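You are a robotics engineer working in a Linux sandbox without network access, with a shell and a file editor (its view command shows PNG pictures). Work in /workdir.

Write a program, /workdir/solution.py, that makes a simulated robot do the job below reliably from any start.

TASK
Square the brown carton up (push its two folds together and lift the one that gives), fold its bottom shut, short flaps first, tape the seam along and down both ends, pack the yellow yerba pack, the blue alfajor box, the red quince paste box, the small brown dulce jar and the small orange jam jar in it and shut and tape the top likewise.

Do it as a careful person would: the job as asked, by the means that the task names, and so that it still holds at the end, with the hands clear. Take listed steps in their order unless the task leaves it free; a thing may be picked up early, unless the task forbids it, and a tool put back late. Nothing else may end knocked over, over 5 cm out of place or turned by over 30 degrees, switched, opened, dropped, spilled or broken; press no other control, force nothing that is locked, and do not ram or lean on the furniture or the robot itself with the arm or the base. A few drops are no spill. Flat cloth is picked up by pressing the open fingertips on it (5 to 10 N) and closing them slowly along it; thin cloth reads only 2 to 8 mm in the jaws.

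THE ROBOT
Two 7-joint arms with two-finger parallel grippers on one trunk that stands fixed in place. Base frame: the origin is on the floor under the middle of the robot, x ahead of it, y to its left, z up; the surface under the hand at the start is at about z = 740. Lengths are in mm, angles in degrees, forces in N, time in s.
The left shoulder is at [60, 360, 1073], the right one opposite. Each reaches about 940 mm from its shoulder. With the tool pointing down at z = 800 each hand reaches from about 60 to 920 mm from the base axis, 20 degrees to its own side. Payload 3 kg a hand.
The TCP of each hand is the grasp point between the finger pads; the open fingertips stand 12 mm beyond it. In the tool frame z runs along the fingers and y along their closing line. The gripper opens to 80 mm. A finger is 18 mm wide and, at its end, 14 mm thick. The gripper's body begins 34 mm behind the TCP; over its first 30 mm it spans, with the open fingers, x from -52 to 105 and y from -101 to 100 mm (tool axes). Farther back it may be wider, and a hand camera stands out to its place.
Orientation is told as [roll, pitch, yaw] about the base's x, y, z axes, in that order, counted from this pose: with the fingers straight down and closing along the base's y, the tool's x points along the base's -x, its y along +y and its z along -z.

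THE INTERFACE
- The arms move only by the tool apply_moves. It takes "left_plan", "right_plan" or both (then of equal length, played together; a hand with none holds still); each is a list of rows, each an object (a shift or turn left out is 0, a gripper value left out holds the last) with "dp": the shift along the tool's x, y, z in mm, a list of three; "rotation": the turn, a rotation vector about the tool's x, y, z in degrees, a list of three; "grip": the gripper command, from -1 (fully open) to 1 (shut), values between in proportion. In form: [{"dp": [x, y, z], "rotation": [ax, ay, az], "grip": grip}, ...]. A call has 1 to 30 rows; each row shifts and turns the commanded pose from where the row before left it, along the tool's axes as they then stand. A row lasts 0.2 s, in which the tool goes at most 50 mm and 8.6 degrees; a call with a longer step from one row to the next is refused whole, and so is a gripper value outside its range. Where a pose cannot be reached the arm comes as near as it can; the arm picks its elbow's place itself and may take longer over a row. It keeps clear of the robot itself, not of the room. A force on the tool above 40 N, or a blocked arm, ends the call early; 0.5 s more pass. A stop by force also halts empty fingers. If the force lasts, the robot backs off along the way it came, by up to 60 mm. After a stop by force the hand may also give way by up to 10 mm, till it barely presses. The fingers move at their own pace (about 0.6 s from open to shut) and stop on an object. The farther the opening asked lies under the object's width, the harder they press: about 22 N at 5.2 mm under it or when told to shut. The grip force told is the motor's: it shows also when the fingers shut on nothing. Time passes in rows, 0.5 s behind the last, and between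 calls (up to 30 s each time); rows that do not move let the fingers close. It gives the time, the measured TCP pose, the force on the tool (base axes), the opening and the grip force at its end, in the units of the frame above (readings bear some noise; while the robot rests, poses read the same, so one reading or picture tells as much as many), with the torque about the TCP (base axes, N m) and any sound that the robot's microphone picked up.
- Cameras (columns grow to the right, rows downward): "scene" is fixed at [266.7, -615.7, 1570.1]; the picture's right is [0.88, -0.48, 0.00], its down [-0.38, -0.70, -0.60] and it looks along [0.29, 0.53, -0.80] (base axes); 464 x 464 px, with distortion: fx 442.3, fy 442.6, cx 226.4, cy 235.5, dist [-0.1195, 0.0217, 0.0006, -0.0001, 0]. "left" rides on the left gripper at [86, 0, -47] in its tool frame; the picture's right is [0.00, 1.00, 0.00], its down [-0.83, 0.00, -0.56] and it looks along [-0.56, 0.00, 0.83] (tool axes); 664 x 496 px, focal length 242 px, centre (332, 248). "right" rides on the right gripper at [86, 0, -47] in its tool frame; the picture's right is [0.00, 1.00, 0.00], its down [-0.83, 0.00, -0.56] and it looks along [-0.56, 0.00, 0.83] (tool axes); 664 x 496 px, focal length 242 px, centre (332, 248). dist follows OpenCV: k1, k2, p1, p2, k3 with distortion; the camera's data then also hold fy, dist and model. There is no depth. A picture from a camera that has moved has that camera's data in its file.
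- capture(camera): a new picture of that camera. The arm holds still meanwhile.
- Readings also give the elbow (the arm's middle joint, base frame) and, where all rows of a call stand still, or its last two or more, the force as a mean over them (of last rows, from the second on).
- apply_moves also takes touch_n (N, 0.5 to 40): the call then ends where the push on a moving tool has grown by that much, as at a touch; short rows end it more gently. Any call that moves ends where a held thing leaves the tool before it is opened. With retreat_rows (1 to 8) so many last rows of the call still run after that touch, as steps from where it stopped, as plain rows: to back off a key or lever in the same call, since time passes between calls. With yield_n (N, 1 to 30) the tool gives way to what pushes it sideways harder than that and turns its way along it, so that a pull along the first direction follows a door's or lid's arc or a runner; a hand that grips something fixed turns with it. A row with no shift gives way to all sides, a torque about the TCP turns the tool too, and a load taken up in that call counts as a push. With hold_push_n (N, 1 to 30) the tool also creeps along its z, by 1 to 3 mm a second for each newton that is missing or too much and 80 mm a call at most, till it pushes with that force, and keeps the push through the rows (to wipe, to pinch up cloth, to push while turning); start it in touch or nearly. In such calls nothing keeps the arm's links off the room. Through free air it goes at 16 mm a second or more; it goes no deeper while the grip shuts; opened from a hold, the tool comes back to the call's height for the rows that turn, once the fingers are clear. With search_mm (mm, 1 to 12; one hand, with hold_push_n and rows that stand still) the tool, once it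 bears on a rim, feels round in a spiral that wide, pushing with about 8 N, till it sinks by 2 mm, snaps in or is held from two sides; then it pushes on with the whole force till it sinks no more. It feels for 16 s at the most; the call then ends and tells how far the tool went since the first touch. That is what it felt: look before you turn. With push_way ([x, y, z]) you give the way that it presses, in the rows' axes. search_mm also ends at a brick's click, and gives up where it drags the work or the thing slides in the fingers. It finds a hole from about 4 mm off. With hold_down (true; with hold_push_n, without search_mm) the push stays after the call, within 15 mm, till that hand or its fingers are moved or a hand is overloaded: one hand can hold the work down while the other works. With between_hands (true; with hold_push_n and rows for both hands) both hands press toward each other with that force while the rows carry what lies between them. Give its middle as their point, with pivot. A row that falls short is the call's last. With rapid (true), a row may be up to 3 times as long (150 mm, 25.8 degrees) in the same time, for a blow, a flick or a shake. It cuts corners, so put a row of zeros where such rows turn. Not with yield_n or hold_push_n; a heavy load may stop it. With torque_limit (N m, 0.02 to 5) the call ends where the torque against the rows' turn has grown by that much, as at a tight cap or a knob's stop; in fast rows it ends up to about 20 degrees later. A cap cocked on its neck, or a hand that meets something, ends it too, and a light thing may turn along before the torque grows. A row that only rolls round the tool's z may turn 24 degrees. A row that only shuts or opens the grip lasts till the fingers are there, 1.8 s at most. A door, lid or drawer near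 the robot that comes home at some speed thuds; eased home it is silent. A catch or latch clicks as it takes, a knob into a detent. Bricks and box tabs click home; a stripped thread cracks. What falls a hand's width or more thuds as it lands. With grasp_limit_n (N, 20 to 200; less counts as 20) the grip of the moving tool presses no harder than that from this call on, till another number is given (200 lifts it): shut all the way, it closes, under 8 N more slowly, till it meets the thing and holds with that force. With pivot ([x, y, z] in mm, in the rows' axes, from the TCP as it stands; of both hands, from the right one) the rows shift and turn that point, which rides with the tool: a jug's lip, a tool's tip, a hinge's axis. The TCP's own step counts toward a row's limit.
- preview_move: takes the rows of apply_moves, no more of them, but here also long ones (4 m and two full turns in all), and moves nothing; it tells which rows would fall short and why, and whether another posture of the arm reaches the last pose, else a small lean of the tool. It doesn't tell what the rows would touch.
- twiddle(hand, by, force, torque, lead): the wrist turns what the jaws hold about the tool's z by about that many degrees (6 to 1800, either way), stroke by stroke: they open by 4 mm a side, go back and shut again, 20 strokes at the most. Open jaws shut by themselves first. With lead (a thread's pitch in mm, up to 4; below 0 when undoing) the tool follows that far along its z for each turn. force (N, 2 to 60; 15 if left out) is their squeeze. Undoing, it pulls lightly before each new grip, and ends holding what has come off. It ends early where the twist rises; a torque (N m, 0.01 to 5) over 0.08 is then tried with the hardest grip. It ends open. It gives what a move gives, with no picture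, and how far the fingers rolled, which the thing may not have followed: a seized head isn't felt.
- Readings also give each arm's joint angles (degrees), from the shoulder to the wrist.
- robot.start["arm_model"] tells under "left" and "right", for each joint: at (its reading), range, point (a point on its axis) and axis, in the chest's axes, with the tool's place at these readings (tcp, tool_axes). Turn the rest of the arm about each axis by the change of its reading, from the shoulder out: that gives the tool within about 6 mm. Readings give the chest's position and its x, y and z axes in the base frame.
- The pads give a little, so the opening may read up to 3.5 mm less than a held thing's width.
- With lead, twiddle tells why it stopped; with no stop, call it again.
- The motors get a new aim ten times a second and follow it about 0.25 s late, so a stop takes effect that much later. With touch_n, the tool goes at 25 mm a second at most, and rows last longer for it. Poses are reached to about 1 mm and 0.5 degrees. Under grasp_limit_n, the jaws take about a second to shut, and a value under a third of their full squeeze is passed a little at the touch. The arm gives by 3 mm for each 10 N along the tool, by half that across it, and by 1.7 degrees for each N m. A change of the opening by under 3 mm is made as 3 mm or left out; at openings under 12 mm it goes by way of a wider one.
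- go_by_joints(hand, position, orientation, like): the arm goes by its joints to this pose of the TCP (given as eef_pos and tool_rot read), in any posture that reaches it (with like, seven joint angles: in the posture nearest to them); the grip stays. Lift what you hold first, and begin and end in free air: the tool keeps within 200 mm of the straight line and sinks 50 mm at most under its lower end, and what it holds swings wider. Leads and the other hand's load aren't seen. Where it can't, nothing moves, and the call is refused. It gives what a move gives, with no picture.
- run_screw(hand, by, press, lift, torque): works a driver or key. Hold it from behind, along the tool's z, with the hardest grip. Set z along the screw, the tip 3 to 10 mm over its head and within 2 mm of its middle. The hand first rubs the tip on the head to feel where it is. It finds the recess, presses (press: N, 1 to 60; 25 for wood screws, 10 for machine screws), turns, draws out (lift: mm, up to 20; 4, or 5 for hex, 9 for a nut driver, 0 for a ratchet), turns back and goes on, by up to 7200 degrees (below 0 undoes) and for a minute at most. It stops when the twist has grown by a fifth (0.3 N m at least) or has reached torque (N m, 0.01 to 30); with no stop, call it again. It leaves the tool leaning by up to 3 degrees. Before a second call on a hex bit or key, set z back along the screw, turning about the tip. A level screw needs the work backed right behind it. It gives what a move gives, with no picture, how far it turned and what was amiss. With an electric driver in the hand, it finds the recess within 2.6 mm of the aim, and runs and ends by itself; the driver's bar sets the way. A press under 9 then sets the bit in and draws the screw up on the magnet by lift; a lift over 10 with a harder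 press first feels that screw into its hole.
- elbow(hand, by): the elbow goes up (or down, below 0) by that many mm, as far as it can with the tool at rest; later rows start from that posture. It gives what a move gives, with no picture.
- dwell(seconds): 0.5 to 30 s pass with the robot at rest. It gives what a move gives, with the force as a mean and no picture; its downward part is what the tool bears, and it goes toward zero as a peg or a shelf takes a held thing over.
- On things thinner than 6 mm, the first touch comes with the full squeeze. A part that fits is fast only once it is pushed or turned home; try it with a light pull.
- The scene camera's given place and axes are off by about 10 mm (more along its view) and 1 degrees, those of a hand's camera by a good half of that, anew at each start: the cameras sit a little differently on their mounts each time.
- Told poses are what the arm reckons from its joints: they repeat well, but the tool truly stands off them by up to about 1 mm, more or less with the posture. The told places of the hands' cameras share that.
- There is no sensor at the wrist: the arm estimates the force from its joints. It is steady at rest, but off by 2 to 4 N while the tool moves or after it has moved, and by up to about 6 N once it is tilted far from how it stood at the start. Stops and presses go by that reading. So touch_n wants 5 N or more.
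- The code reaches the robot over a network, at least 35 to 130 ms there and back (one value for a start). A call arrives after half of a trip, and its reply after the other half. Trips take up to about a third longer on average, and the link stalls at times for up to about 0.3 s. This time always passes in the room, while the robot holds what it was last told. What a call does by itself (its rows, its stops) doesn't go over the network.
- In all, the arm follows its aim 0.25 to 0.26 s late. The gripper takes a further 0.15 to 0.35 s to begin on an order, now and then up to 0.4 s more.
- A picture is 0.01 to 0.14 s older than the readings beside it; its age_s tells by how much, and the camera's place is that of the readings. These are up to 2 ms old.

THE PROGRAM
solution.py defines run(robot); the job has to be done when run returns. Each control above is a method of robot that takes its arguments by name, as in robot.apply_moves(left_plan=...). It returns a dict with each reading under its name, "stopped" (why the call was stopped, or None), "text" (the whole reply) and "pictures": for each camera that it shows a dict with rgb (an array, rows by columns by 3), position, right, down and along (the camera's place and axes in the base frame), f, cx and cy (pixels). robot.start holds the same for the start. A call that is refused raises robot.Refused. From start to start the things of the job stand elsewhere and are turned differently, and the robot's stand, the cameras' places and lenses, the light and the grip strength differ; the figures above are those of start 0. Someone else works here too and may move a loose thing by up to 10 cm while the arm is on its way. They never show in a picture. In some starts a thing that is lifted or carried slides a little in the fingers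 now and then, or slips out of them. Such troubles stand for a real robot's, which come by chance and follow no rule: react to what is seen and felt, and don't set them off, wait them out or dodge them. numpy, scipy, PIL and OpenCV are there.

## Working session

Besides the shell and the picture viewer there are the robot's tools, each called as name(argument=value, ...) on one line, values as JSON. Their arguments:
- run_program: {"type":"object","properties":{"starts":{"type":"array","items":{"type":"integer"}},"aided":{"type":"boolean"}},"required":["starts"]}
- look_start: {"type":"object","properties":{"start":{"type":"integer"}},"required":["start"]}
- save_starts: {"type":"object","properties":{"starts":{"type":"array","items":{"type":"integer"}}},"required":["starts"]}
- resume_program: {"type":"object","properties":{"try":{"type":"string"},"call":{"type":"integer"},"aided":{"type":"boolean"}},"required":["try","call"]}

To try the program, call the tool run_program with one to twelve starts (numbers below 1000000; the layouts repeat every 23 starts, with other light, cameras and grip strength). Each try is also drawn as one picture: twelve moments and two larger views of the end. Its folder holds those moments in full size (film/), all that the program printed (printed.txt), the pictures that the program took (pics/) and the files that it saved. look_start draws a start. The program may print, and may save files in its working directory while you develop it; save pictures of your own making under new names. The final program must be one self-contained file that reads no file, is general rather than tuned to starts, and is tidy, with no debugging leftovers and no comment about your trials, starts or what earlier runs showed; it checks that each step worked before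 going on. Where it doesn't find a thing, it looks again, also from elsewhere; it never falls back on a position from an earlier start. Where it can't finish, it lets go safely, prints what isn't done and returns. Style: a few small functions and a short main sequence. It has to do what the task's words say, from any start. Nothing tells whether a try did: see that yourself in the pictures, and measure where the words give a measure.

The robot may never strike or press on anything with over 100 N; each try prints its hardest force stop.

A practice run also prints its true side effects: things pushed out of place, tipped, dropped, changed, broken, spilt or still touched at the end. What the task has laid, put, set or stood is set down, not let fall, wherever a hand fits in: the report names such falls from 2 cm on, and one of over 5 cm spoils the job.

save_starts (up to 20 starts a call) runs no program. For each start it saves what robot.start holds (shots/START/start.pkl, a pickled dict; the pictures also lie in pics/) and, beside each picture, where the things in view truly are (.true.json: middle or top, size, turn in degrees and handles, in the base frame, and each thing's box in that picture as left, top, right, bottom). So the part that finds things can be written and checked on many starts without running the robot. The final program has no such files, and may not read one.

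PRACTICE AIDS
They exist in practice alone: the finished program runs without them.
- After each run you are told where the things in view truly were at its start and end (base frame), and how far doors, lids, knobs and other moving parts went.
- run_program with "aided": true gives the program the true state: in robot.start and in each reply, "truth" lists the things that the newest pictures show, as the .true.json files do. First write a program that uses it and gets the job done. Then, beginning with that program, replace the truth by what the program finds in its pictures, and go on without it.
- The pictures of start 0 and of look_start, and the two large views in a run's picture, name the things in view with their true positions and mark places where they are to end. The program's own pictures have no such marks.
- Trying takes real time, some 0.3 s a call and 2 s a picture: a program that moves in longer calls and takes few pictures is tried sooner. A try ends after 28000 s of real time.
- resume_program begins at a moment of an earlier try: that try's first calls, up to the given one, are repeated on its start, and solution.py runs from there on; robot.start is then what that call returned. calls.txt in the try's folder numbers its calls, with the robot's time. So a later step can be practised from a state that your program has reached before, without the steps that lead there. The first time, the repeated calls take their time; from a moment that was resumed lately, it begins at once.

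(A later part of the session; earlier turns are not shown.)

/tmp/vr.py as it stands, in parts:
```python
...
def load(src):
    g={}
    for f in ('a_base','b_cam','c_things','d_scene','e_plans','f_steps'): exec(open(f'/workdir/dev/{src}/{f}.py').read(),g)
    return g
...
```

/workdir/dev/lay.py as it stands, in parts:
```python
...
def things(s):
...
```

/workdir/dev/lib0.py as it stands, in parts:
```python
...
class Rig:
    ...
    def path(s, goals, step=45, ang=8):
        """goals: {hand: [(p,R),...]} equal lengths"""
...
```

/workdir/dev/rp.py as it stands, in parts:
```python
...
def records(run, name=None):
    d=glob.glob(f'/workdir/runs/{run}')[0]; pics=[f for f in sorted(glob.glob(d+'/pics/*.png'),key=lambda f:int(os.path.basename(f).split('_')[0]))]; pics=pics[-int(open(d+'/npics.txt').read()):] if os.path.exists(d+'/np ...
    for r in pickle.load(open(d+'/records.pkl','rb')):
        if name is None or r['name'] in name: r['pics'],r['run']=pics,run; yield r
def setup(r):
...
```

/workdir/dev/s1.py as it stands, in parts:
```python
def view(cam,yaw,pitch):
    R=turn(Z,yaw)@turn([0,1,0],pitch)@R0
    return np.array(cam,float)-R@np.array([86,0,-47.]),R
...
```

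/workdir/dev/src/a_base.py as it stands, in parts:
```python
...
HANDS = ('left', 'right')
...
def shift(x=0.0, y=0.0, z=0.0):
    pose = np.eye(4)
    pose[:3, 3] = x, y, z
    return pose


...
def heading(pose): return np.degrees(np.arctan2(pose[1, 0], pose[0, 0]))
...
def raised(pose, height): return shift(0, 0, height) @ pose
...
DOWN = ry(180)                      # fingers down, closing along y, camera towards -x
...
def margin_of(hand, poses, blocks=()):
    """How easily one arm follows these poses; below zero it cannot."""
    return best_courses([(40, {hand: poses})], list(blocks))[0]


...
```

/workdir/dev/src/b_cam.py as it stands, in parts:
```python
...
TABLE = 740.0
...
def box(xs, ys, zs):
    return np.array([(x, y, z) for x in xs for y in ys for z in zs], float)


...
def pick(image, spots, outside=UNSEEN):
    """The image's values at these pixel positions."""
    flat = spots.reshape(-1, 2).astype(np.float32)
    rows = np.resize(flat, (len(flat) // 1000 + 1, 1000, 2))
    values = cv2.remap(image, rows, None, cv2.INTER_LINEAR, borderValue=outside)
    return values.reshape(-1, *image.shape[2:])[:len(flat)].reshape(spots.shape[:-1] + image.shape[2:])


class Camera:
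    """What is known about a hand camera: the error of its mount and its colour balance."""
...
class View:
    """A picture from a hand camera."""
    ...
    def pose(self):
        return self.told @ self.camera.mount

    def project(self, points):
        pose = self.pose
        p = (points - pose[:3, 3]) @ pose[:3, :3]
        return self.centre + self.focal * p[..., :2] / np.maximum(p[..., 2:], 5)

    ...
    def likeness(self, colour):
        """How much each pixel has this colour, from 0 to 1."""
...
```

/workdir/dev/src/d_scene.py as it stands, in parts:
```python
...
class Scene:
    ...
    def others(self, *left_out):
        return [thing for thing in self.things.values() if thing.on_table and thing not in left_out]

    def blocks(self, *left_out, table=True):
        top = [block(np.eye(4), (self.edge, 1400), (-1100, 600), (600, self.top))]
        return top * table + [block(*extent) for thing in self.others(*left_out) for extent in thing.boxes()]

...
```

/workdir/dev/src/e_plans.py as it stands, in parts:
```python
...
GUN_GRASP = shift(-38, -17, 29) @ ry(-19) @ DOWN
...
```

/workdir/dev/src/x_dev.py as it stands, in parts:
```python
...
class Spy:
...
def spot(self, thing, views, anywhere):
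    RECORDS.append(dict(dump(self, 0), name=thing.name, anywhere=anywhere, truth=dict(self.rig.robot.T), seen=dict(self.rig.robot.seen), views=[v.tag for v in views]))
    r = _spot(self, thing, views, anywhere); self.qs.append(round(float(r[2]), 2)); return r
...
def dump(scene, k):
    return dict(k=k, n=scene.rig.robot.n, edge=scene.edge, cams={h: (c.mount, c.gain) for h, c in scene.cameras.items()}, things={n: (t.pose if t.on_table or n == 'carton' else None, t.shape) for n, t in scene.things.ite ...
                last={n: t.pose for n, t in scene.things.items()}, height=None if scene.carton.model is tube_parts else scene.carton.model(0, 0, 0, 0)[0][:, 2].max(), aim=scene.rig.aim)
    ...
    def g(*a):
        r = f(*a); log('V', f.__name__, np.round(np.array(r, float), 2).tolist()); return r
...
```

run_program(starts=[2016,2020,2028], aided=true)

```text
start 2016: the program ran to its end; ended at 633 s after 478 calls; force stops 0; side effects: none; picture: runs/104_start2016/film.png
truly, at the start (base frame, mm): brown carton middle [577.0, -167.0, 742.0], turned -92.0 degrees; yellow yerba pack middle [550.0, 122.0, 775.0], turned 83.0 degrees; brown carton inside top [532.0, -165.0, 823.0], turned -92.0 degrees; blue alfajor box middle [459.0, 133.0, 771.0], turned 83.0 degrees; red quince paste box middle [684.0, 106.0, 767.0], turned 83.0 degrees; small brown dulce jar middle [618.0, 61.0, 779.0], turned 83.0 degrees; small orange jam jar middle [631.0, 165.0, 779.0], turned 83.0 degrees; green parts tray middle [563.0, 120.0, 746.0], turned 83.0 degrees; brown carton back wall middle [572.0, -327.0, 751.0], turned to 178.0 degrees (shut 90.0, open 0.0); brown carton back top flap middle [663.0, -329.0, 751.0], turned to 0.0 degrees (shut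 90.0, open 0.0); brown carton back bottom flap middle [481.0, -324.0, 751.0], turned to 0.0 degrees (shut 90.0, open 0.0); carton leaflet middle [865.0, -348.0, 873.0], turned -100.0 degrees; brown carton front top flap middle [668.0, -169.0, 742.0], turned to 0.0 degrees (shut 90.0, open 0.0); red tape gun middle [538.0, -606.0, 769.0], turned -17.0 degrees; brown carton front bottom flap middle [485.0, -164.0, 742.0], turned to 0.0 degrees (shut 90.0, open 0.0); brown carton left wall middle [578.0, -127.0, 748.0], turned to 2.0 degrees (shut 90.0, open 0.0)
truly, at the end (base frame, mm): brown carton middle [501.0, -80.0, 871.0], turned -149.0 degrees; yellow yerba pack middle [550.0, 122.0, 775.0], turned 83.0 degrees; blue alfajor box middle [459.0, 133.0, 771.0], turned 83.0 degrees; red quince paste box middle [684.0, 106.0, 767.0], turned 83.0 degrees; small brown dulce jar middle [618.0, 61.0, 779.0], turned 83.0 degrees; small orange jam jar middle [631.0, 165.0, 779.0], turned 83.0 degrees; brown carton back bottom flap middle [567.0, -199.0, 952.0], turned to 42.9 degrees (shut 90.0, open 0.0); brown carton right bottom flap middle [473.0, -195.0, 917.0], turned to 91.3 degrees (shut 90.0, open 0.0); brown carton right wall middle [437.0, -215.0, 871.0], turned to 87.6 degrees (shut 90.0, open 0.0); brown carton back wall middle [581.0, -223.0, 871.0], turned to 92.4 degrees (shut 90.0, open 0.0); brown carton front bottom flap middle [516.0, -104.0, 952.0], turned to 43.4 degrees (shut 90.0, open 0.0); alfajor middle [420.0, 828.0, 889.0], turned 0.0 degrees; brown carton left bottom flap middle [610.0, -108.0, 918.0], turned to 90.3 degrees (shut 90.0, open 0.0); brown carton right top flap middle [437.0, -215.0, 784.0], turned to -0.0 degrees (shut 90.0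, open 0.0); brown carton back top flap middle [581.0, -223.0, 780.0], turned to 0.2 degrees (shut 90.0, open 0.0); dessert plate middle [390.0, 828.0, 875.0], turned 0.0 degrees
truly, parts that move: brown carton back wall turns from 90 (shut) to 0 (open) degrees: 178 at the start, 45.5 to 178 on the way, 92.4 at the end; brown carton back top flap turns from 90 (shut) to 0 (open) degrees: 0 at the start, -0.3 to 0.7 on the way, 0.2 at the end; brown carton back bottom flap turns from 90 (shut) to 0 (open) degrees: 0 at the start, 0 to 87 on the way, 42.9 at the end; brown carton front top flap turns from 90 (shut) to 0 (open) degrees: 0 at the start, 0 to 1.9 on the way, 1.6 at the end; brown carton front bottom flap turns from 90 (shut) to 0 (open) degrees: 0 at the start, -0.1 to 87.8 on the way, 43.4 at the end; brown carton left wall turns from 90 (shut) to 0 (open) degrees: 2 at the start, 2 to 134.5 on the way, 87.6 at the end; brown carton left top flap turns from 90 (shut) to 0 (open) degrees: 0 at the start, 0 to 0 on the way, 0 at the end; brown carton right wall turns from 90 (shut) to 0 (open) degrees: 2 at the start, 2 to 90.3 on the way, 87.6 at the end
Trying to square the carton: a place is out of reach.
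Trying to square the carton: a place is out of reach.
Trying to fold the long bottom flaps: a long bottom flap has not stayed folded.
Trying to fold the long bottom flaps: stopped (left hand): the arm was blocked; the commanded pose is now the measured one.
Trying to fold the long bottom flaps: stopped in row 2 (left hand): the arm was blocked; the commanded pose is now the measured one.
Trying to fold the long bottom flaps: stopped in row 2 (left hand): the arm was blocked; the commanded pose is now the measured one.
Trying to fold the long bottom flaps: stopped (left hand): the arm was blocked; the commanded pose is now the measured one.
Trying to fold the long bottom flaps: stopped (left hand): the arm was blocked (hand on something outside); the commanded pose is now the measured one.
Trying to fold the long bottom flaps: an arm fell short of its aim.
failed at fold the long bottom flaps 475 Trouble('gave up')

start 2020: the program ran to its end; ended at 878 s after 713 calls; force stops 0; side effects: none; picture: runs/104_start2020/film.png
truly, at the start (base frame, mm): brown carton middle [651.0, -203.0, 742.0], turned -90.0 degrees; yellow yerba pack middle [669.0, 169.0, 775.0], turned 13.0 degrees; brown carton inside top [606.0, -203.0, 823.0], turned -90.0 degrees; blue alfajor box middle [648.0, 258.0, 771.0], turned 13.0 degrees; red quince paste box middle [700.0, 37.0, 767.0], turned 13.0 degrees; small brown dulce jar middle [636.0, 83.0, 779.0], turned 13.0 degrees; small orange jam jar middle [737.0, 108.0, 779.0], turned 13.0 degrees; brown carton back bottom flap middle [561.0, -363.0, 751.0], turned to 0.0 degrees (shut 90.0, open 0.0); brown carton back wall middle [652.0, -363.0, 751.0], turned to 178.0 degrees (shut 90.0, open 0.0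); brown carton front bottom flap middle [560.0, -204.0, 742.0], turned to 0.0 degrees (shut 90.0, open 0.0); brown carton back top flap middle [744.0, -362.0, 751.0], turned to 0.0 degrees (shut 90.0, open 0.0); brown carton left bottom flap middle [563.0, -163.0, 748.0], turned to 0.0 degrees (shut 90.0, open 0.0); brown carton left wall middle [651.0, -163.0, 748.0], turned to 2.0 degrees (shut 90.0, open 0.0); brown carton front top flap middle [742.0, -202.0, 742.0], turned to 0.0 degrees (shut 90.0, open 0.0); green parts tray middle [672.0, 156.0, 746.0], turned 13.0 degrees; brown carton left top flap middle [738.0, -162.0, 748.0], turned to 0.0 degrees (shut 90.0, open 0.0)
truly, at the end (base frame, mm): brown carton middle [536.0, -105.0, 871.0], turned -151.0 degrees; yellow yerba pack middle [669.0, 169.0, 775.0], turned 13.0 degrees; brown carton inside top [576.0, -176.0, 916.0], turned -151.0 degrees; blue alfajor box middle [648.0, 258.0, 771.0], turned 13.0 degrees; red quince paste box middle [700.0, 37.0, 767.0], turned 13.0 degrees; small brown dulce jar middle [636.0, 83.0, 779.0], turned 13.0 degrees; small orange jam jar middle [737.0, 108.0, 779.0], turned 13.0 degrees; brown carton right bottom flap middle [502.0, -219.0, 918.0], turned to 90.7 degrees (shut 90.0, open 0.0); brown carton back bottom flap middle [590.0, -216.0, 922.0], turned to 90.0 degrees (shut 90.0, open 0.0); brown carton right wall middle [466.0, -237.0, 871.0], turned to 87.6 degrees (shut 90.0, open 0.0); brown carton front bottom flap middle [556.0, -140.0, 922.0], turned to 90.1 degrees (shut 90.0, open 0.0); brown carton back wall middle [609.0, -251.0, 871.0], turned to 92.4 degrees (shut 90.0, open 0.0); brown carton left bottom flap middle [643.0, -138.0, 918.0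], turned to 89.8 degrees (shut 90.0, open 0.0); brown carton right top flap middle [466.0, -237.0, 784.0], turned to -0.0 degrees (shut 90.0, open 0.0); brown carton back top flap middle [609.0, -251.0, 780.0], turned to 0.9 degrees (shut 90.0, open 0.0); brown carton left wall middle [680.0, -119.0, 871.0], turned to 87.6 degrees (shut 90.0, open 0.0)
truly, parts that move: brown carton back bottom flap turns from 90 (shut) to 0 (open) degrees: 0 at the start, 0 to 90.1 on the way, 90 at the end; brown carton back wall turns from 90 (shut) to 0 (open) degrees: 178 at the start, 46.1 to 178 on the way, 92.4 at the end; brown carton front bottom flap turns from 90 (shut) to 0 (open) degrees: 0 at the start, 0 to 90.1 on the way, 90.1 at the end; brown carton back top flap turns from 90 (shut) to 0 (open) degrees: 0 at the start, 0 to 1.3 on the way, 0.9 at the end; brown carton left bottom flap turns from 90 (shut) to 0 (open) degrees: 0 at the start, 0 to 164.7 on the way, 89.8 at the end; brown carton left wall turns from 90 (shut) to 0 (open) degrees: 2 at the start, 2 to 133.9 on the way, 87.6 at the end; brown carton front top flap turns from 90 (shut) to 0 (open) degrees: 0 at the start, 0 to 2.5 on the way, 2.1 at the end; brown carton left top flap turns from 90 (shut) to 0 (open) degrees: 0 at the start, 0 to 0 on the way, -0 at the end
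Trying to tape the bottom: stopped in row 23 (right hand): the held thing left the tool; the commanded pose is now the measured one.
Trying to tape the bottom: a place is out of reach.
Trying to tape the bottom: a place is out of reach.
Trying to tape the bottom: a place is out of reach.
Trying to tape the bottom: a place is out of reach.
Trying to tape the bottom: a place is out of reach.
Trying to tape the bottom: a place is out of reach.
failed at tape the bottom 710 Trouble('gave up')

start 2028: the program ran to its end; ended at 1202 s after 719 calls; force stops 0; side effects: none; picture: runs/104_start2028/film.png
truly, at the start (base frame, mm): brown carton middle [619.0, -287.0, 742.0], turned -66.0 degrees; yellow yerba pack middle [812.0, 95.0, 775.0], turned 155.0 degrees; brown carton inside top [578.0, -305.0, 823.0], turned -66.0 degrees; blue alfajor box middle [773.0, 12.0, 771.0], turned 155.0 degrees; red quince paste box middle [869.0, 218.0, 767.0], turned 155.0 degrees; small brown dulce jar middle [891.0, 141.0, 779.0], turned 155.0 degrees; small orange jam jar middle [796.0, 185.0, 779.0], turned 155.0 degrees; brown carton left bottom flap middle [523.0, -286.0, 748.0], turned to 0.0 degrees (shut 90.0, open 0.0); brown carton front bottom flap middle [535.0, -324.0, 742.0], turned to 0.0 degrees (shut 90.0, open 0.0); brown carton left wall middle [603.0, -251.0, 748.0], turned to 2.0 degrees (shut 90.0, open 0.0); dessert plate middle [540.0, 828.0, 875.0], turned 0.0 degrees; alfajor middle [570.0, 828.0, 889.0], turned 0.0 degrees; brown carton left top flap middle [683.0, -216.0, 748.0], turned to 0.0 degrees (shut 90.0, open 0.0); brown carton front top flap middle [703.0, -251.0, 742.0], turned to 0.0 degrees (shut 90.0,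 open 0.0); brown carton back bottom flap middle [599.0, -470.0, 751.0], turned to 0.0 degrees (shut 90.0, open 0.0); brown carton back wall middle [683.0, -434.0, 751.0], turned to 178.0 degrees (shut 90.0, open 0.0)
truly, at the end (base frame, mm): brown carton middle [550.0, -105.0, 792.0], turned 22.0 degrees; brown carton right top flap middle [660.0, -150.0, 839.0], turned to 89.9 degrees (shut 90.0, open 0.0); brown carton left top flap middle [509.0, -209.0, 839.0], turned to 89.9 degrees (shut 90.0, open 0.0); brown carton front top flap middle [566.0, -143.0, 843.0], turned to 90.2 degrees (shut 90.0, open 0.0); brown carton back top flap middle [603.0, -216.0, 843.0], turned to 90.1 degrees (shut 90.0, open 0.0); brown carton right wall middle [697.0, -133.0, 792.0], turned to 87.6 degrees (shut 90.0, open 0.0); brown carton left wall middle [472.0, -226.0, 792.0], turned to 87.6 degrees (shut 90.0, open 0.0); brown carton back wall middle [619.0, -254.0, 792.0], turned to 92.4 degrees (shut 90.0, open 0.0); green parts tray middle [817.0, 107.0, 746.0], turned 155.0 degrees; red tape gun middle [734.0, -638.0, 769.0], turned 24.0 degrees
truly, parts that move: brown carton left bottom flap turns from 90 (shut) to 0 (open) degrees: 0 at the start, 0 to 164.6 on the way, 89.7 at the end; brown carton front bottom flap turns from 90 (shut) to 0 (open) degrees: 0 at the start, 0 to 90.3 on the way, 90 at the end; brown carton left wall turns from 90 (shut) to 0 (open) degrees: 2 at the start, 2 to 133.9 on the way, 87.6 at the end; brown carton left top flap turns from 90 (shut) to 0 (open) degrees: 0 at the start, -0.1 to 99.5 on the way, 89.9 at the end; brown carton front top flap turns from 90 (shut) to 0 (open) degrees: 0 at the start, -64.2 to 90.2 on the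 way, 90.2 at the end; brown carton back bottom flap turns from 90 (shut) to 0 (open) degrees: 0 at the start, 0 to 90.3 on the way, 90 at the end; brown carton back wall turns from 90 (shut) to 0 (open) degrees: 178 at the start, 46.1 to 178 on the way, 92.4 at the end; brown carton back top flap turns from 90 (shut) to 0 (open) degrees: 0 at the start, -66.3 to 90.1 on the way, 90.1 at the end
Trying to pack the dulce jar: stopped in row 4 (left hand): the held thing left the tool; the commanded pose is now the measured one.
all done 719 1325
```

```bash
cd /workdir/runs/104_start2016; grep -v "^  " log.txt | cut -c1-170 | head -70; grep -n "STEP 5" log.txt
```

```text
STEP 0 look round 0
F 49 carton [ 576. -167.   -1.] [3.] [0.53] err [ 1.1 -0. ] -0.6 Bb0 Bf0 Bl0 Br-0 Tb0 Tf0 Tl0 Tr-0 w2
F 49 leaflet [ 772. -338.  -10.]  [0.38] err [93.2  6.6] -89.5 age4 
F 49 tape gun [ 538. -606.  -17.]  [0.97] err [-0.1  0.1] -0.5 age4 
F 49 yerba pack [550. 122. -97.]  [0.84] err [ 0.1 -0.2] 0.3 
F 49 alfajor box [458. 132.  83.]  [0.77] err [ 0.7 -1. ] -0.1 
F 49 quince box [684. 106. -97.]  [0.68] err [-0.4  0.2] -0.0 
F 49 dulce jar [618.  61.   0.]  [0.86] err [ 0.  -0.4] 0.0 
F 49 jam jar [631. 165.   0.]  [0.8] err [0.3 0.2] 0.0 
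F 49 tray [563. 123.  83.]  [0.59] err [-2.9 -0.1] 0.2 
DONE 0 fmax 3
STEP 1 square the carton 49
F 59 carton [ 576. -167.   -1.] [3.] [0.45, 0.36] err [ 1.1 -0. ] -0.6 Bb0 Bf0 Bl0 Br-0 Tb0 Tf0 Tl0 Tr-0 w2
F 66 carton [ 577. -168.   -2.] [3.] [0.47, 0.47] err [-0.2  0.7] -0.3 Bb0 Bf0 Bl0 Br-0 Tb0 Tf0 Tl0 Tr-0 w2
SITE [ 613. -221.  -22.]
R [0.47]
F 88 carton [ 609. -211.  -17.] [3.] [0.48, 0.33] err [0.2 1.3] -0.1 Bb0 Bf0 Bl0 Br-0 Tb0 Tf0 Tl0 Tr-0 w2
SITE [ 613. -221.  -22.]
R [0.47]
F 109 carton [832. 439. -94.] [7.] [0.48, 0.51] err [ 669.7 -174.4] 73.9 Bb0 Bf0 Bl0 Br-0 Tb0 Tf0 Tl0 Tr-0 w2
SITE [695. -61. -30.]
RETRY 110 a place is out of reach
F 125 carton [832. 439. -94.] [7.] [0.27, 0.0] err [ 669.7 -174.4] 73.9 age2 Bb0 Bf0 Bl0 Br-0 Tb0 Tf0 Tl0 Tr-0 w2
F 131 carton [832. 439. -94.] [7.] [0.27, 0.07] err [ 669.7 -174.4] 73.9 age8 Bb0 Bf0 Bl0 Br-0 Tb0 Tf0 Tl0 Tr-0 w2
F 138 carton [832. 439. -94.] [7.] [0.28, 0.1] err [ 669.7 -174.4] 73.9 age15 Bb0 Bf0 Bl0 Br-0 Tb0 Tf0 Tl0 Tr-0 w2
F 190 carton [ 613. -217.  -20.] [3.] [0.08, 0.57] err [ 0.1 -0.1] 0.1 Bb0 Bf0 Bl0 Br-0 Tb0 Tf0 Tl0 Tr-0 w2
F 200 carton [832. 428. -94.] [9.] [0.48, 0.56] err [ 657.7 -178.5] 73.5 Bb0 Bf0 Bl0 Br-0 Tb0 Tf0 Tl0 Tr-0 w2
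SITE [695. -61. -30.]
RETRY 201 a place is out of reach
F 217 carton [832. 428. -94.] [9.] [0.25, 0.0] err [ 657.7 -178.5] 73.5 age2 Bb0 Bf0 Bl0 Br-0 Tb0 Tf0 Tl0 Tr-0 w2
F 224 carton [832. 428. -94.] [9.] [0.27, 0.0] err [ 657.7 -178.5] 73.5 age9 Bb0 Bf0 Bl0 Br-0 Tb0 Tf0 Tl0 Tr-0 w2
F 231 carton [832. 428. -94.] [9.] [0.24, 0.07] err [ 657.7 -178.5] 73.5 age16 Bb0 Bf0 Bl0 Br-0 Tb0 Tf0 Tl0 Tr-0 w2
F 283 carton [ 613. -217.  -20.] [3.] [0.09, 0.58] err [ 0.1 -0. ] 0.1 Bb0 Bf0 Bl0 Br-0 Tb0 Tf0 Tl0 Tr-0 w2
F 293 carton [ 613. -219.  -20.] [3.] [0.49, 0.33] err [-0.5  1.7] 0.2 Bb0 Bf0 Bl0 Br-0 Tb0 Tf0 Tl0 Tr-0 w2
SITE [ 613. -219.  -20.]
R [0.42]
F 319 carton [ 592. -275.  -20.] [80] [0.43, 0.44] err [ 0.6 -5.1] 1.2 age2 Bb0 Bf0 Bl0 Br-0 Tb0 Tf0 Tl0 Tr-0 w79
F 326 carton [ 588. -280.  -19.] [79.] [0.52, 0.53] err [2.8 1.1] 0.4 Bb0 Bf0 Bl0 Br-0 Tb0 Tf0 Tl0 Tr-0 w79
DONE 1 fmax 11
STEP 2 stand it bottom up 326
SITE [ 542. -209.   75.]
R [0.56]
F 361 carton [ 541. -208.   75.] [-1.  0. -8. -6.] [0.49, 0.5] err [-0.3 -0.8] -0.4 Bb0 Bf0 Bl0 Br-0 Tb-0 Tf0 Tl0 Tr-0 w90
DONE 2 fmax 12
STEP 3 fold the short bottom flaps 361
R [0.41]
F 386 carton [ 541. -208.   75.] [-1.  0. 86. 83.] [0.5, 0.36] err [ 0.3 -0.4] -0.4 Bb0 Bf0 Bl90 Br91 Tb-0 Tf0 Tl0 Tr-0 w90
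V edge_contrast 1.4
V edge_contrast 0.89
DONE 3 fmax 7
STEP 4 slide it round 386
SITE [ 543. -152.   33.]
R [0.47]
F 410 carton [ 543. -152.   33.] [-1.  0. 86. 86.] [0.44, 0.43] err [-1.8 -0. ] 0.4 Bb0 Bf-0 Bl90 Br91 Tb1 Tf0 Tl0 Tr-0 w88
F 416 carton [ 540. -154.   32.] [ 0.  3. 86. 98.] [0.49, 0.32] err [ 2.2 -0.2] 1.4 Bb0 Bf-0 Bl90 Br91 Tb1 Tf0 Tl0 Tr-0 w88
DONE 4 fmax 4
STEP 5 fold the long bottom flaps 416
R [0.4]
F 433 carton [662. 497.  -7.] [  7.  23.  99. 100.] [0.5, 0.63] err [ -37.2 -576.7] 38.3 Bb43 Bf43 Bl90 Br91 Tb0 Tf2 Tl0 Tr-0 w88
RETRY 433 a long bottom flap has not stayed folded
TROUBLE ['stops so far: 4', 'stopped in row 2 (left hand): the arm was blocked; the commanded pose is now the measured one'] [ -33.   38.   -4.   57.   15.   94. -127.] [
TROUBLE ['stops so far: 7', 'stopped in row 2 (left hand): the arm was blocked; the commanded pose is now the measured one'] [ -33.   40.   -4.   53.   15.   97. -126.] [
TROUBLE ['left hand out of reach, approached as far as the arm can: row 1 (row 1: the arm is stretched; short by 5.0 mm and 0.0 degrees)', 'stops so far: 10'] [ -32.   51
FAILED 
389:STEP 5 fold the long bottom flaps 416
```

```bash
cd /workdir/runs/104_start2020; sed -n '/STEP 6/,$p' log.txt | grep -v "go_by" | cut -c1-170 | sed -n '22,62p'
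```

```text
  237 apply [-65,-20,42,148,62,115,-19] r [0,0,2] [2,3,4] 79.7 22.1  heard: rip, rip, rip, rip
  238 apply [-66,-21,40,152,60,116,-29] r [1,0,1] [2,4,0] 79.7 22.1 
  239 apply [46,46,-6,67,5,68,68] l [-1,1,0] [0,3,1] 79.7 22.1 
  240 apply [46,47,-6,68,5,65,68] l [-1,2,11] [1,3,0] 79.9 22.1 
  241 apply [-68,-16,36,158,53,112,-45] r [0,2,11] [0,2,-4] 79.9 22.1 
  242 apply [-66,-8,39,156,54,104,-44] r [4,2,10] [-8,-1,-2] 79.7 23.0  heard: rip, rip
  243 apply [-65,-14,44,150,59,107,-17] r [4,4,11] [-5,0,-5] 79.7 23.5  heard: snap
  244 apply [-65,-30,34,150,54,125,-14] r [4,2,10] [0,1,-6] 79.7 23.3 
  245 apply [48,28,-6,86,4,65,68] l [0,-1,0] [0,2,-5] 79.7 23.3 
  246 apply [-69,11,44,118,1,37,-28] r [1,0,2] [-2,1,2] 79.7 0.0 stopped in row 23 (right hand): the held thing left the tool; the commanded pose is now the measured one 
TROUBLE ['stopped in row 23 (right hand): the held thing left the tool; the commanded pose is now the measured one'] [48. 28. -6. 86.  4. 66. 68.] [-69.  11.  44. 118.   
RETRY 246 stopped in row 23 (right hand): the held thing left the tool; the commanded pose is now the measured one
  247 dwell  [0,0,2] [-2,2,1] 79.7 0.0 
  248 apply [48,28,-6,86,4,66,68] l [0,0,2] [-2,2,1] 79.7 0.0 
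  249 apply [47,28,-6,84,3,68,68] l [0,-1,0] [-2,2,0] 79.7 0.0 
  250 apply [-69,11,44,117,1,38,-28] r [0,-1,0] [-2,2,1] 79.7 35.0 
  251 apply [-69,11,44,117,1,38,-28] r [0,-1,1] [-2,2,1] 79.7 45.1 
  252 apply [-70,8,45,117,4,40,-30] r [0,-1,1] [-1,0,0] 79.7 45.1 
  253 apply [47,28,-6,84,3,68,68] l [0,0,1] [-1,0,1] 79.7 45.1 
  254 apply [-70,8,45,117,4,40,-30] r [0,0,1] [-1,0,1] 79.7 45.1 
  255 apply [47,28,-6,84,3,68,68] [-70,8,45,117,4,40,-30] lr [0,0,1] [-1,0,1] 79.7 79.9 
  263 apply [22,21,4,93,15,66,-91] [-4,-21,-6,144,15,56,-88] lr [0,0,0] [-1,0,1] 79.7 79.9 
F 265 carton [ 571. -179.   30.] [87. 87. 80. 83.] [0.69] err [1.5 0. ] -0.7 Bb90 Bf90 Bl90 Br91 Tb1 Tf2 Tl-0 Tr-0 w88
  266 apply [22,21,4,93,15,66,-91] [-4,-21,-6,144,15,56,-88] lr [0,0,0] [-1,0,1] 79.7 79.9 
  269 apply [22,22,4,92,15,66,-91] [-3,-20,-6,143,16,55,-88] lr [1,0,1] [-1,1,1] 79.7 79.9 
F 271 carton [ 572. -179.   30.] [87. 87. 85. 82.] [0.66] err [ 1.3 -0.1] -0.8 Bb90 Bf90 Bl90 Br91 Tb1 Tf2 Tl-0 Tr-0 w88
V tape_shares [1.0, 1.0, 1.0]
  279 apply [9,-12,9,114,6,93,17] [10,-16,-2,118,2,94,8] lr [0,0,2] [0,-1,1] 79.7 79.9 
  289 apply [26,8,-1,96,0,76,95] [0,-8,-15,118,-12,68,-100] lr [0,0,1] [-1,1,2] 79.7 79.9 
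  298 apply [13,20,1,84,3,90,14] [-22,10,-2,98,-6,85,-22] lr [1,0,0] [-1,0,2] 79.7 79.9 
  308 apply [12,-3,-4,112,-11,73,-79] [11,-6,5,113,0,73,86] lr [0,0,1] [0,-1,1] 79.7 79.9 
  316 apply [23,5,8,104,1,62,-10] [6,-8,-9,119,1,57,-13] lr [1,-1,0] [0,2,1] 79.7 79.9 
  322 apply [27,-22,2,140,1,51,-2] [3,-31,4,147,6,54,-16] lr [1,0,2] [0,-1,2] 79.7 79.9 
  325 apply [3,-31,4,147,6,54,-16] r [0,0,2] [0,-1,2] 79.7 55.0 
RETRY 325 a place is out of reach
  326 dwell  [0,0,1] [0,-1,2] 79.7 55.0 
  327 apply [27,-22,2,140,1,51,-2] l [0,0,2] [0,-1,2] 79.7 55.0 
  328 apply [27,-23,2,139,1,54,-2] l [1,0,1] [0,-1,2] 79.7 55.0 
  329 apply [3,-31,4,147,6,54,-16] r [1,0,0] [0,-1,2] 79.7 65.0 
  330 apply [3,-32,4,146,5,57,-15] r [1,0,0] [-1,1,0] 79.7 65.0 
  331 apply [27,-23,2,139,1,54,-2] l [1,0,1] [-1,1,0] 79.7 65.0 
```

```bash
cd /workdir/dev; cat src/b_cam.py; cat > /tmp/o1.py <<'E'
import sys; sys.path.insert(0,'/workdir/dev')
from rp import *
T=[]
for r in records('104_start2016',['carton']):
    if r['n'] in (109,433):
        sc,V=setup(r); p,s,q=sc.spot(sc.carton,V,r['anywhere']); print(r['n'],r['anywhere'],p[:2,3],heading(p),s,q)
        if not r['anywhere']:
            L=[np.hstack([v.rgb,np.dstack([(255*v.likeness('card')).astype(np.uint8)]*3)]) for v in V]
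            T.append(np.hstack(L))
im=np.vstack(T); cv2.imwrite('/tmp/v.png',cv2.resize(im,None,fx=0.7,fy=0.7,interpolation=cv2.INTER_AREA)[:,:,::-1])
E
python3 /tmp/o1.py
```

```text
# ---------------------------------------------------------------- pictures

TABLE = 740.0
UNSEEN = 0.4                        # the likeness given to what a picture does not show
# hue, saturation and least brightness, once the table's colour is balanced
COLOURS = {'card': (25, 39, 0.39, 1.1, 0.12), 'red': (-15, 14, 0.35, 1.1, 0.12),
           'orange': (16, 28, 0.55, 1.1, 0.38), 'yellow': (41, 75, 0.45, 1.1, 0.12), 'green': (72, 160, 0.1, 0.6, 0.08),
           'blue': (185, 240, 0.14, 1.1, 0.1), 'white': (-999, 999, -1, 0.225, 0.45), 'pale': (20, 90, -1, 0.6, 0.35),
           'shaded white': (-999, 999, -1, 0.33, 0.2), 'shaded orange': (10, 28, 0.72, 1.1, 0.2)}


def box(xs, ys, zs):
    return np.array([(x, y, z) for x in xs for y in ys for z in zs], float)


def drum(x, y, radius, zs):
    return np.array([(x + radius * cos(a), y + radius * sin(a), z) for a in range(0, 360, 15) for z in zs])


def pick(image, spots, outside=UNSEEN):
    """The image's values at these pixel positions."""
    flat = spots.reshape(-1, 2).astype(np.float32)
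    rows = np.resize(flat, (len(flat) // 1000 + 1, 1000, 2))
    values = cv2.remap(image, rows, None, cv2.INTER_LINEAR, borderValue=outside)
    return values.reshape(-1, *image.shape[2:])[:len(flat)].reshape(spots.shape[:-1] + image.shape[2:])


class Camera:
    """What is known about a hand camera: the error of its mount and its colour balance."""

    def __init__(self):
        self.mount, self.gain = np.eye(4), np.ones(3)


class View:
    """A picture from a hand camera."""

    def __init__(self, camera, picture):
        self.camera, self.rgb = camera, np.asarray(picture['rgb'], np.uint8)
        self.focal, self.centre = picture['f'], np.array([picture['cx'], picture['cy']]) - 0.5
        self.told = shift(*picture['position'])
        self.told[:3, :3] = np.column_stack([picture['right'], picture['down'], picture['along']])
        self.smooth = cv2.GaussianBlur(self.rgb.astype(np.float32) / 255, (0, 0), 0.8)
        self.robot = self.hidden = np.zeros(self.rgb.shape[:2], np.uint8)

    @property
    def pose(self):
        return self.told @ self.camera.mount

    def project(self, points):
        pose = self.pose
        p = (points - pose[:3, 3]) @ pose[:3, :3]
        return self.centre + self.focal * p[..., :2] / np.maximum(p[..., 2:], 5)

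    def cover(self, parts):
        """The pixels that these convex parts cover."""
        mask = np.zeros_like(self.hidden)
        for points in parts:
            eighths = (8 * self.project(points)).clip(-1e5, 1e5).astype(np.int32)
            cv2.fillConvexPoly(mask, cv2.convexHull(eighths), 1, shift=3)
        return mask

    def mask_robot(self, parts, spheres):
        """Marks the pixels that show the robot, which is given as convex parts and balls."""
        self.robot = self.hidden = self.cover(parts)
        for (*centre, radius), depth in zip(spheres, apply(inv(self.pose), spheres[:, :3])[:, 2]):
            if depth > 1.2 * radius:
                size = self.focal * radius * norm(centre - self.pose[:3, 3]) / depth ** 2
                cv2.circle(self.robot, self.project(np.array(centre)).astype(int).tolist(), int(size), 1, -1)

    def likeness(self, colour):
        """How much each pixel has this colour, from 0 to 1."""
        balanced = self.smooth * self.camera.gain.astype(np.float32)
        hue, saturation, value = cv2.split(cv2.cvtColor(balanced, cv2.COLOR_RGB2HSV))
        hue, (h0, h1, s0, s1, v0) = wrap(hue - 120) + 120, COLOURS[colour]
        margin = np.minimum.reduce([(hue - h0) / 4, (h1 - hue) / 4, (saturation - s0) / 0.06, (s1 - saturation) / 0.06,
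                                    (value - v0) / 0.08])
        return np.where(self.hidden, UNSEEN, np.clip(0.5 + margin, 0, 1)).astype(np.float32)

    def features(self):
        """The rays to striking spots, and what each looks like."""
        keys, codes = cv2.SIFT_create(1500, contrastThreshold=0.015, enable_precise_upscale=True).detectAndCompute(
            cv2.cvtColor(self.rgb, cv2.COLOR_RGB2GRAY), 1 - self.hidden)
        spots = (np.array([k.pt for k in keys]) - self.centre) / self.focal
        return np.column_stack([spots, np.ones(len(spots))]), np.sqrt(codes / codes.sum(1, keepdims=True))


def ray_miss(a, rays_a, b, rays_b):
    """By how much (about pixels) the rays of two cameras miss each other."""
    between = inv(a) @ b
    essential = np.cross(between[:3, 3], between[:3, :3].T).T
    line_a, line_b = rays_b @ essential.T, rays_a @ essential
    return 240 * dot(rays_a, line_a) / np.hypot(norm(line_a[..., :2]), norm(line_b[..., :2]))


def calibrate(views, cameras):
    """Finds how the cameras really sit, from spots that the views share, and balances their colours on the table."""
    def residuals(x):
        for camera, error in zip(cameras, x.reshape(-1, 6)):
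            camera.mount = shift(*error[:3]) @ spin(error[3:] / 10)
        return np.concatenate([ray_miss(a.pose, p, b.pose, q) for a, p, b, q in matches] + [x / 15])

    found, x = [view.features() for view in views], np.zeros(6 * len(cameras))
    for gate, scale in ((14, 2), (4, 0.7), (1.5, 0.4)):
        matches = []
        for i, j in zip(*np.triu_indices(len(views), 1)):
            (p, codes_p), (q, codes_q) = found[i], found[j]
            unlike = np.sqrt(np.maximum(2 - 2 * codes_p @ codes_q.T, 0))
            unlike[np.abs(ray_miss(views[i].pose, p[:, None], views[j].pose, q[None])) > gate] = 2
            best, (first, second) = unlike.argmin(1), np.partition(unlike, 1, 1)[:, :2].T
            good = (first < 0.45) & (first < 0.75 * second) & (unlike.argmin(0)[best] == np.arange(len(p)))
            matches.append((views[i], p[good], views[j], q[best[good]]))
        x = least_squares(residuals, x, loss='cauchy', f_scale=scale).x
    residuals(x)
    top = box(range(300, 1000, 10), range(-750, 350, 10), [TABLE])
    for camera in cameras:
        rgb = np.vstack([pick(view.smooth, view.project(top), 0) for view in views if view.camera is camera])
        rgb = rgb[(rgb.min(1) > 0.25) & (rgb.max(1) < 0.94)]
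        tint = rgb / rgb[:, 1:2]
        camera.gain = [1.1, 1, 0.8] / np.median(tint[(np.abs(tint - [1.1, 1, 0.8]) < 0.1).all(1)], 0)


def search(views, maps, parts, starts):
    """The place (x, y, yaw) near one of the starts where the parts cover most of their colour, and their rims least."""
    def merit(places):
        turned = (points[:, 0] + 1j * points[:, 1]) * np.exp(1j * np.radians(places[..., 2:]))
        turned += places[..., :1] + 1j * places[..., 1:2]
        placed = np.stack(np.broadcast_arrays(turned.real, turned.imag, points[:, 2] + TABLE), -1)
        return sum(pick(likeness, view.project(placed)) for view, likeness in zip(views, maps)) @ weights

    rng, inner, outer = np.random.default_rng(0), [], []
    for points in parts:
        middle, (a, b) = points.mean(0), rng.choice(points, (2, 120 // len(parts)))
        inner += list(middle + 0.9 * (a + (b - a) * rng.random((len(a), 1)) - middle))
        upper = points[points[:, 2] >= middle[2]]
        outer += list(upper + 9 * unit((upper - middle) * [1, 1, 0]))
    points = np.array(inner + outer)
    weights = np.array([1 / len(inner)] * len(inner) + [-0.3 / len(outer)] * len(outer))
    best = starts[np.argsort(-merit(starts))[:24]]
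    for size in 0.7 ** np.arange(9):
        options = best[:, None] + size * rng.normal(0, (25, 25, 15), (len(best), 24, 3)) * (np.arange(24) > 0)[:, None]
        best = options[np.arange(len(best)), merit(options).argmax(1)]
    return best[merit(best).argmax()]


def outline(view, likeness, parts, reach):
    """Spots along the parts' outline: their two corners, share and normal, and where the picture has that edge."""
    rows, first = [], 0
    for points in parts:
        uv = view.project(points)
        hull = cv2.convexHull(uv.astype(np.float32), returnPoints=False).ravel()
        for i, j in zip(hull, np.roll(hull, -1)):
            n = min(int(norm(uv[j] - uv[i]) / 5) + 1, 40)
            rows += [(first + i, first + j, (k + 0.5) / n) for k in range(n) if norm(uv[j] - uv[i]) > 0.5]
        first += len(points)
    (i, j), share, corners = np.array(rows)[:, :2].T.astype(int), np.array(rows)[:, 2:], np.vstack(parts)
    spots = view.project(corners[i] + (corners[j] - corners[i]) * share)
    normal = unit(view.project(corners[j]) - view.project(corners[i]))[:, ::-1] * [1, -1]
    steps = np.arange(-reach - 2, reach + 2.1, 0.25)
    line = spots[:, None] + steps[:, None] * normal[:, None]
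    free = (pick(view.cover(parts), spots + 3 * normal, 1) == 0) & (pick(view.hidden, line, 1).max(1) == 0)
    colour, rgb = pick(likeness, line), pick(view.smooth, line)
    drop = colour[:, :-16] - colour[:, 16:]
    best = (drop * norm(rgb[:, 11:-5] - rgb[:, 5:-11])).argmax(1)
    offset = np.where(drop[np.arange(len(best)), best] > 0.35, steps[best + 8], np.nan)
    return [a[free] for a in (i, j, share, normal, dot(spots, normal) + offset)]


def fit(views, maps, model, state):
    """Fits a model's place (x, y, yaw) and shape to its outline. Also gives the share of the outline that agrees."""
    def parts(x): return [apply(place(*x[:2], TABLE, x[2]), points) for points in model(*x[3:])]

    def misses(x):
        corners = np.vstack(parts(x))
        return np.concatenate([dot(view.project(corners[i] + (corners[j] - corners[i]) * share), normal) - edge
                               for view, (i, j, share, normal, edge) in zip(views, outlines)])

    for reach, scale in ((12, 3), (8, 1.5), (4, 0.8), (3, 0.6)):
        outlines, start = [outline(view, likeness, parts(state), reach) for view, likeness in zip(views, maps)], state
        state = least_squares(lambda x: np.append(np.nan_to_num(misses(x)), (x - start) / 8), start,
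                              loss='cauchy', f_scale=scale).x
    return state, (np.abs(misses(state)) < 2).sum() / max(len(misses(state)), 30)


def unfold(views, maps, model, pose, shape):
    """The angles of a model's hinged parts at which it covers most of its colour."""
    def merit(angles):
        parts = [apply(pose, points) for points in model(*angles)]
        return sum((likeness[view.cover(parts) > 0] - 0.5).sum() for view, likeness in zip(views, maps))

    for k in range(len(shape)):
        options = [np.array(shape) + change * np.eye(len(shape))[k] for change in range(-120, 121, 10)]
        shape = max(options, key=lambda angles: merit(angles) - 3 * abs(angles[k] - shape[k]))
    return shape


def likely_places(views, maps, parts, area, yaw, turn):
    """Random places (x, y, yaw) of the area, most of them where the first part's middle shows the colour."""
    rng, middle = np.random.default_rng(0), parts[0].mean(0)
    points = np.insert(area, 2, TABLE + middle[2], 1)
    chance = sum(pick(likeness, view.project(points)) for view, likeness in zip(views, maps)).astype(float) ** 6
    yaws = yaw + rng.uniform(-turn, turn, 2500)
    spots = rng.choice(area, 2500, p=chance / chance.sum())
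    spots = spots - np.outer(cos(yaws), middle[:2]) - np.outer(sin(yaws), [-middle[1], middle[0]])
    return np.column_stack([spots, yaws])


def locate(views, colour, model, guess, shape, area=None, turn=90):
    """Finds a thing near the guessed pose or, given an area's (x, y), anywhere: pose, shape and how well it fits."""
    def better(*fits): return max(fits, key=lambda found: found[1])
    maps, parts, known = [view.likeness(colour) for view in views], model(*shape), [*guess[:2, 3], heading(guess)]
    if area is None:
        options = [search(views, maps, parts, known + np.random.default_rng(0).normal(0, (20, 20, 8), (200, 3))), known]
    else:
        options = [search(views, maps, parts, likely_places(views, maps, parts, area, known[2], turn))]
    state, quality = better(*(fit(views, maps, model, np.append(option, shape)) for option in options))
    if len(shape) and quality < 0.8:
        shape = unfold(views, maps, model, place(*state[:2], TABLE, state[2]), state[3:])
        state, quality = better((state, quality), fit(views, maps, model, np.append(state[:3], shape)))
    return place(*state[:2], TABLE, state[2]), wrap(state[3:]), quality
109 False [ 612.6 -218.8] -20.305312718609013 [2.9] 0.48333333333333334
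109 True [832.  439.5] -93.8506122536872 [6.6] 0.5098039215686274
433 False [ 542.9 -150. ] 31.70569423063409 [45.3 44.8 86.1 88. ] 0.5017064846416383
433 True [661.6 496.8] -7.305182278577443 [ 6.9 23.1 99.3 99.9] 0.6338028169014085
```

View /tmp/v.png

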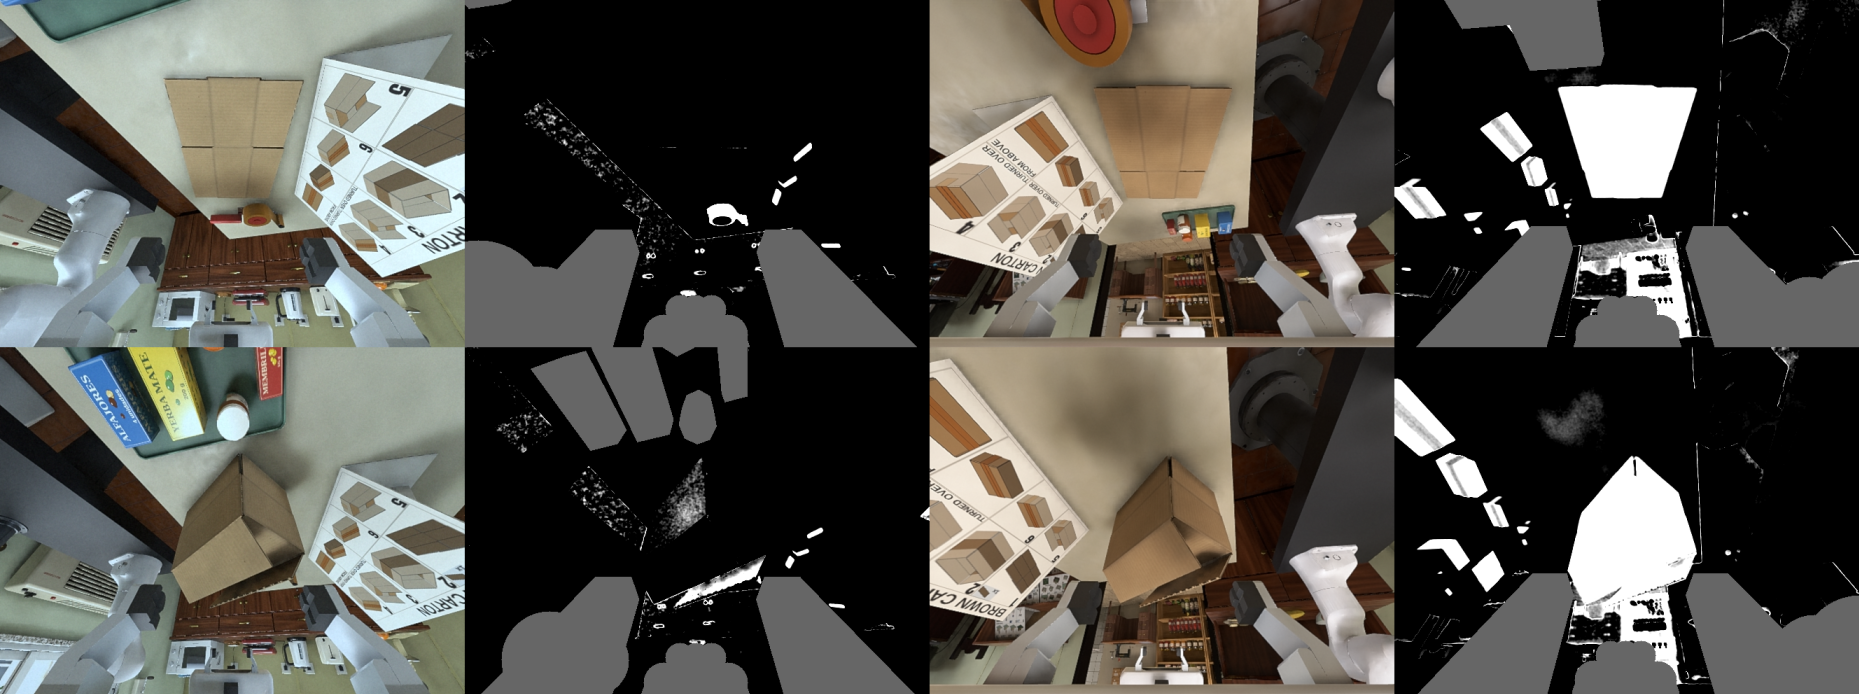

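```bash
cd /workdir/dev; cat > /tmp/wb.py <<'E'
import sys; sys.path.insert(0,'/workdir/dev')
from rp import *
out={}
for d in sorted(glob.glob('/workdir/runs/09[34]_*')+glob.glob('/workdir/runs/10[23]_*')):
    pics=sorted([f for f in glob.glob(d+'/pics/*.png') if not os.path.basename(f).startswith('000')],key=lambda f:int(os.path.basename(f).split('_')[0]))[:12]
    top = box(range(300, 1000, 10), range(-750, 350, 10), [TABLE]); row=''
    for h in HANDS:
        V=[View(Camera(),load(f)) for f in pics if h in f]
        rgb = np.vstack([pick(view.smooth, view.project(top), 0) for view in V])
        rgb = rgb[(rgb.min(1) > 0.25) & (rgb.max(1) < 0.94)]
        tint = rgb / rgb[:, 1:2]; out[d,h]=rgb
        sel=(np.abs(tint - [1.1, 1, 0.8]) < 0.1).all(1)
        old=np.median(tint[sel],0)
        H,xe,ye=np.histogram2d(tint[:,0],tint[:,2],[np.arange(.7,1.6,.01),np.arange(.4,1.3,.01)]); H=cv2.GaussianBlur(H,(0,0),1.5); i,j=np.unravel_index(H.argmax(),H.shape)
        mode=np.array([xe[i]+.005,ye[j]+.005]); med=np.median(tint,0)[::2]
        row+=f" | old {old[0]:.2f} {old[2]:.2f} ({sel.mean():.2f}) mode {mode[0]:.2f} {mode[1]:.2f} med {med[0]:.2f} {med[1]:.2f}"+(' **' if np.abs(mode-old[::2]).max()>0.02 else '   ')
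    if '**' in row or d.endswith('1'): print(os.path.basename(d)[9:].rjust(5),row)
pickle.dump(out,open('/tmp/wb.pkl','wb'))
E
python3 /tmp/wb.py
```

```text
   51  | old 1.07 0.82 (0.71) mode 1.07 0.82 med 1.07 0.82    | old 1.08 0.80 (0.76) mode 1.09 0.80 med 1.09 0.80   
   61  | old 1.09 0.80 (0.71) mode 1.09 0.81 med 1.09 0.80    | old 1.14 0.78 (0.71) mode 1.14 0.78 med 1.14 0.78   
 1021  | old 1.09 0.82 (0.75) mode 1.09 0.83 med 1.09 0.82    | old 1.09 0.80 (0.80) mode 1.09 0.80 med 1.09 0.79   
 1031  | old 1.10 0.79 (0.70) mode 1.10 0.80 med 1.10 0.79    | old 1.08 0.78 (0.71) mode 1.08 0.78 med 1.08 0.77   
 2001  | old 1.10 0.77 (0.79) mode 1.10 0.77 med 1.10 0.76    | old 1.06 0.77 (0.81) mode 1.06 0.77 med 1.06 0.77   
 2006  | old 1.02 0.80 (0.18) mode 1.00 0.83 med 0.99 0.82 ** | old 1.08 0.79 (0.70) mode 1.09 0.79 med 1.09 0.78   
 2011  | old 1.09 0.82 (0.70) mode 1.09 0.83 med 1.09 0.81    | old 1.10 0.81 (0.73) mode 1.10 0.81 med 1.10 0.80   
 2016  | old 1.08 0.77 (0.21) mode 0.94 0.93 med 0.94 0.92 ** | old 1.08 0.84 (0.62) mode 1.09 0.85 med 1.09 0.84   
 2021  | old 1.08 0.82 (0.68) mode 1.08 0.82 med 1.08 0.81    | old 1.08 0.82 (0.70) mode 1.08 0.82 med 1.08 0.81   
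```

```bash
cd /workdir/dev; cat > /tmp/g1.py <<'E'
import sys; sys.path.insert(0,'/workdir/dev')
from rp import *
W=pickle.load(open('/tmp/wb.pkl','rb')); e=[]
for k,rgb in W.items():
    tint=rgb/rgb[:,1:2]; m=np.median(tint,0); m2=np.median(tint[(np.abs(tint-m)<0.06).all(1)],0); old=np.median(tint[(np.abs(tint - [1.1, 1, 0.8]) < 0.1).all(1)],0); e.append([*(m-m2)[::2],*(old-m2)[::2]])
print(np.round(1000*np.percentile(e,[0,5,50,95,100],axis=0)))
R=[r for r in records('104_start2020',['tape gun'])]
for r in R[:5]:
    sc,V=setup(r); t=r['truth'].get('red tape gun'); print(r['n'],t and (t['centre'],t['yaw'],t.get('handles')),r['seen'].get('red tape gun'))
r=R[3]; sc,V=setup(r); g=sc.gun; g.pose,_,q=sc.spot(g,V,True); print(g.pose[:2,3],heading(g.pose),q,'edge',sc.edge,'leaflet',sc.things['leaflet'].pose[:2,3],heading(sc.things['leaflet'].pose)); sc.top=TABLE
grasp=g.pose@GUN_GRASP; P=[g.pose @ shift(-45, -17, 160) @ DOWN, raised(grasp, 60), grasp, shift(40, -25, 115) @ grasp]
B=sc.blocks(*sc.others(sc.things['leaflet']))
print([round(margin_of('right',[p],B)) for p in P],margin_of('right',P,B),margin_of('right',P))
pickle.dump((r,g.pose),open('/tmp/g1.pkl','wb'))
E
python3 /tmp/g1.py
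```

```text
[[  -0.  -11.   -4. -151.]
 [   1.   -7.   -2.   -2.]
 [   3.   -4.   -0.    1.]
 [   9.   -1.    3.    3.]
 [  12.    2.  148.    6.]]
50 ([629.0, -585.0, 769.0], 0.0, [[536.0, -602.0, 769.0]]) 46
213 ([629.0, -585.0, 769.0], 0.0, [[536.0, -602.0, 769.0]]) 213
324 ([632.0, -745.0, 769.0], 93.0, [[654.0, -838.0, 769.0]]) 304
324 ([632.0, -745.0, 769.0], 93.0, [[654.0, -838.0, 769.0]]) 304
401 ([632.0, -745.0, 769.0], 93.0, [[654.0, -838.0, 769.0]]) 381
[ 630.6 -744.4] 93.59913202887243 0.9396325459317585 edge 398 leaflet [ 855.  -258.6] -0.05097120204703491
[36, 28, 25, -99] -24.5437488302815 -24.5437488302815
```

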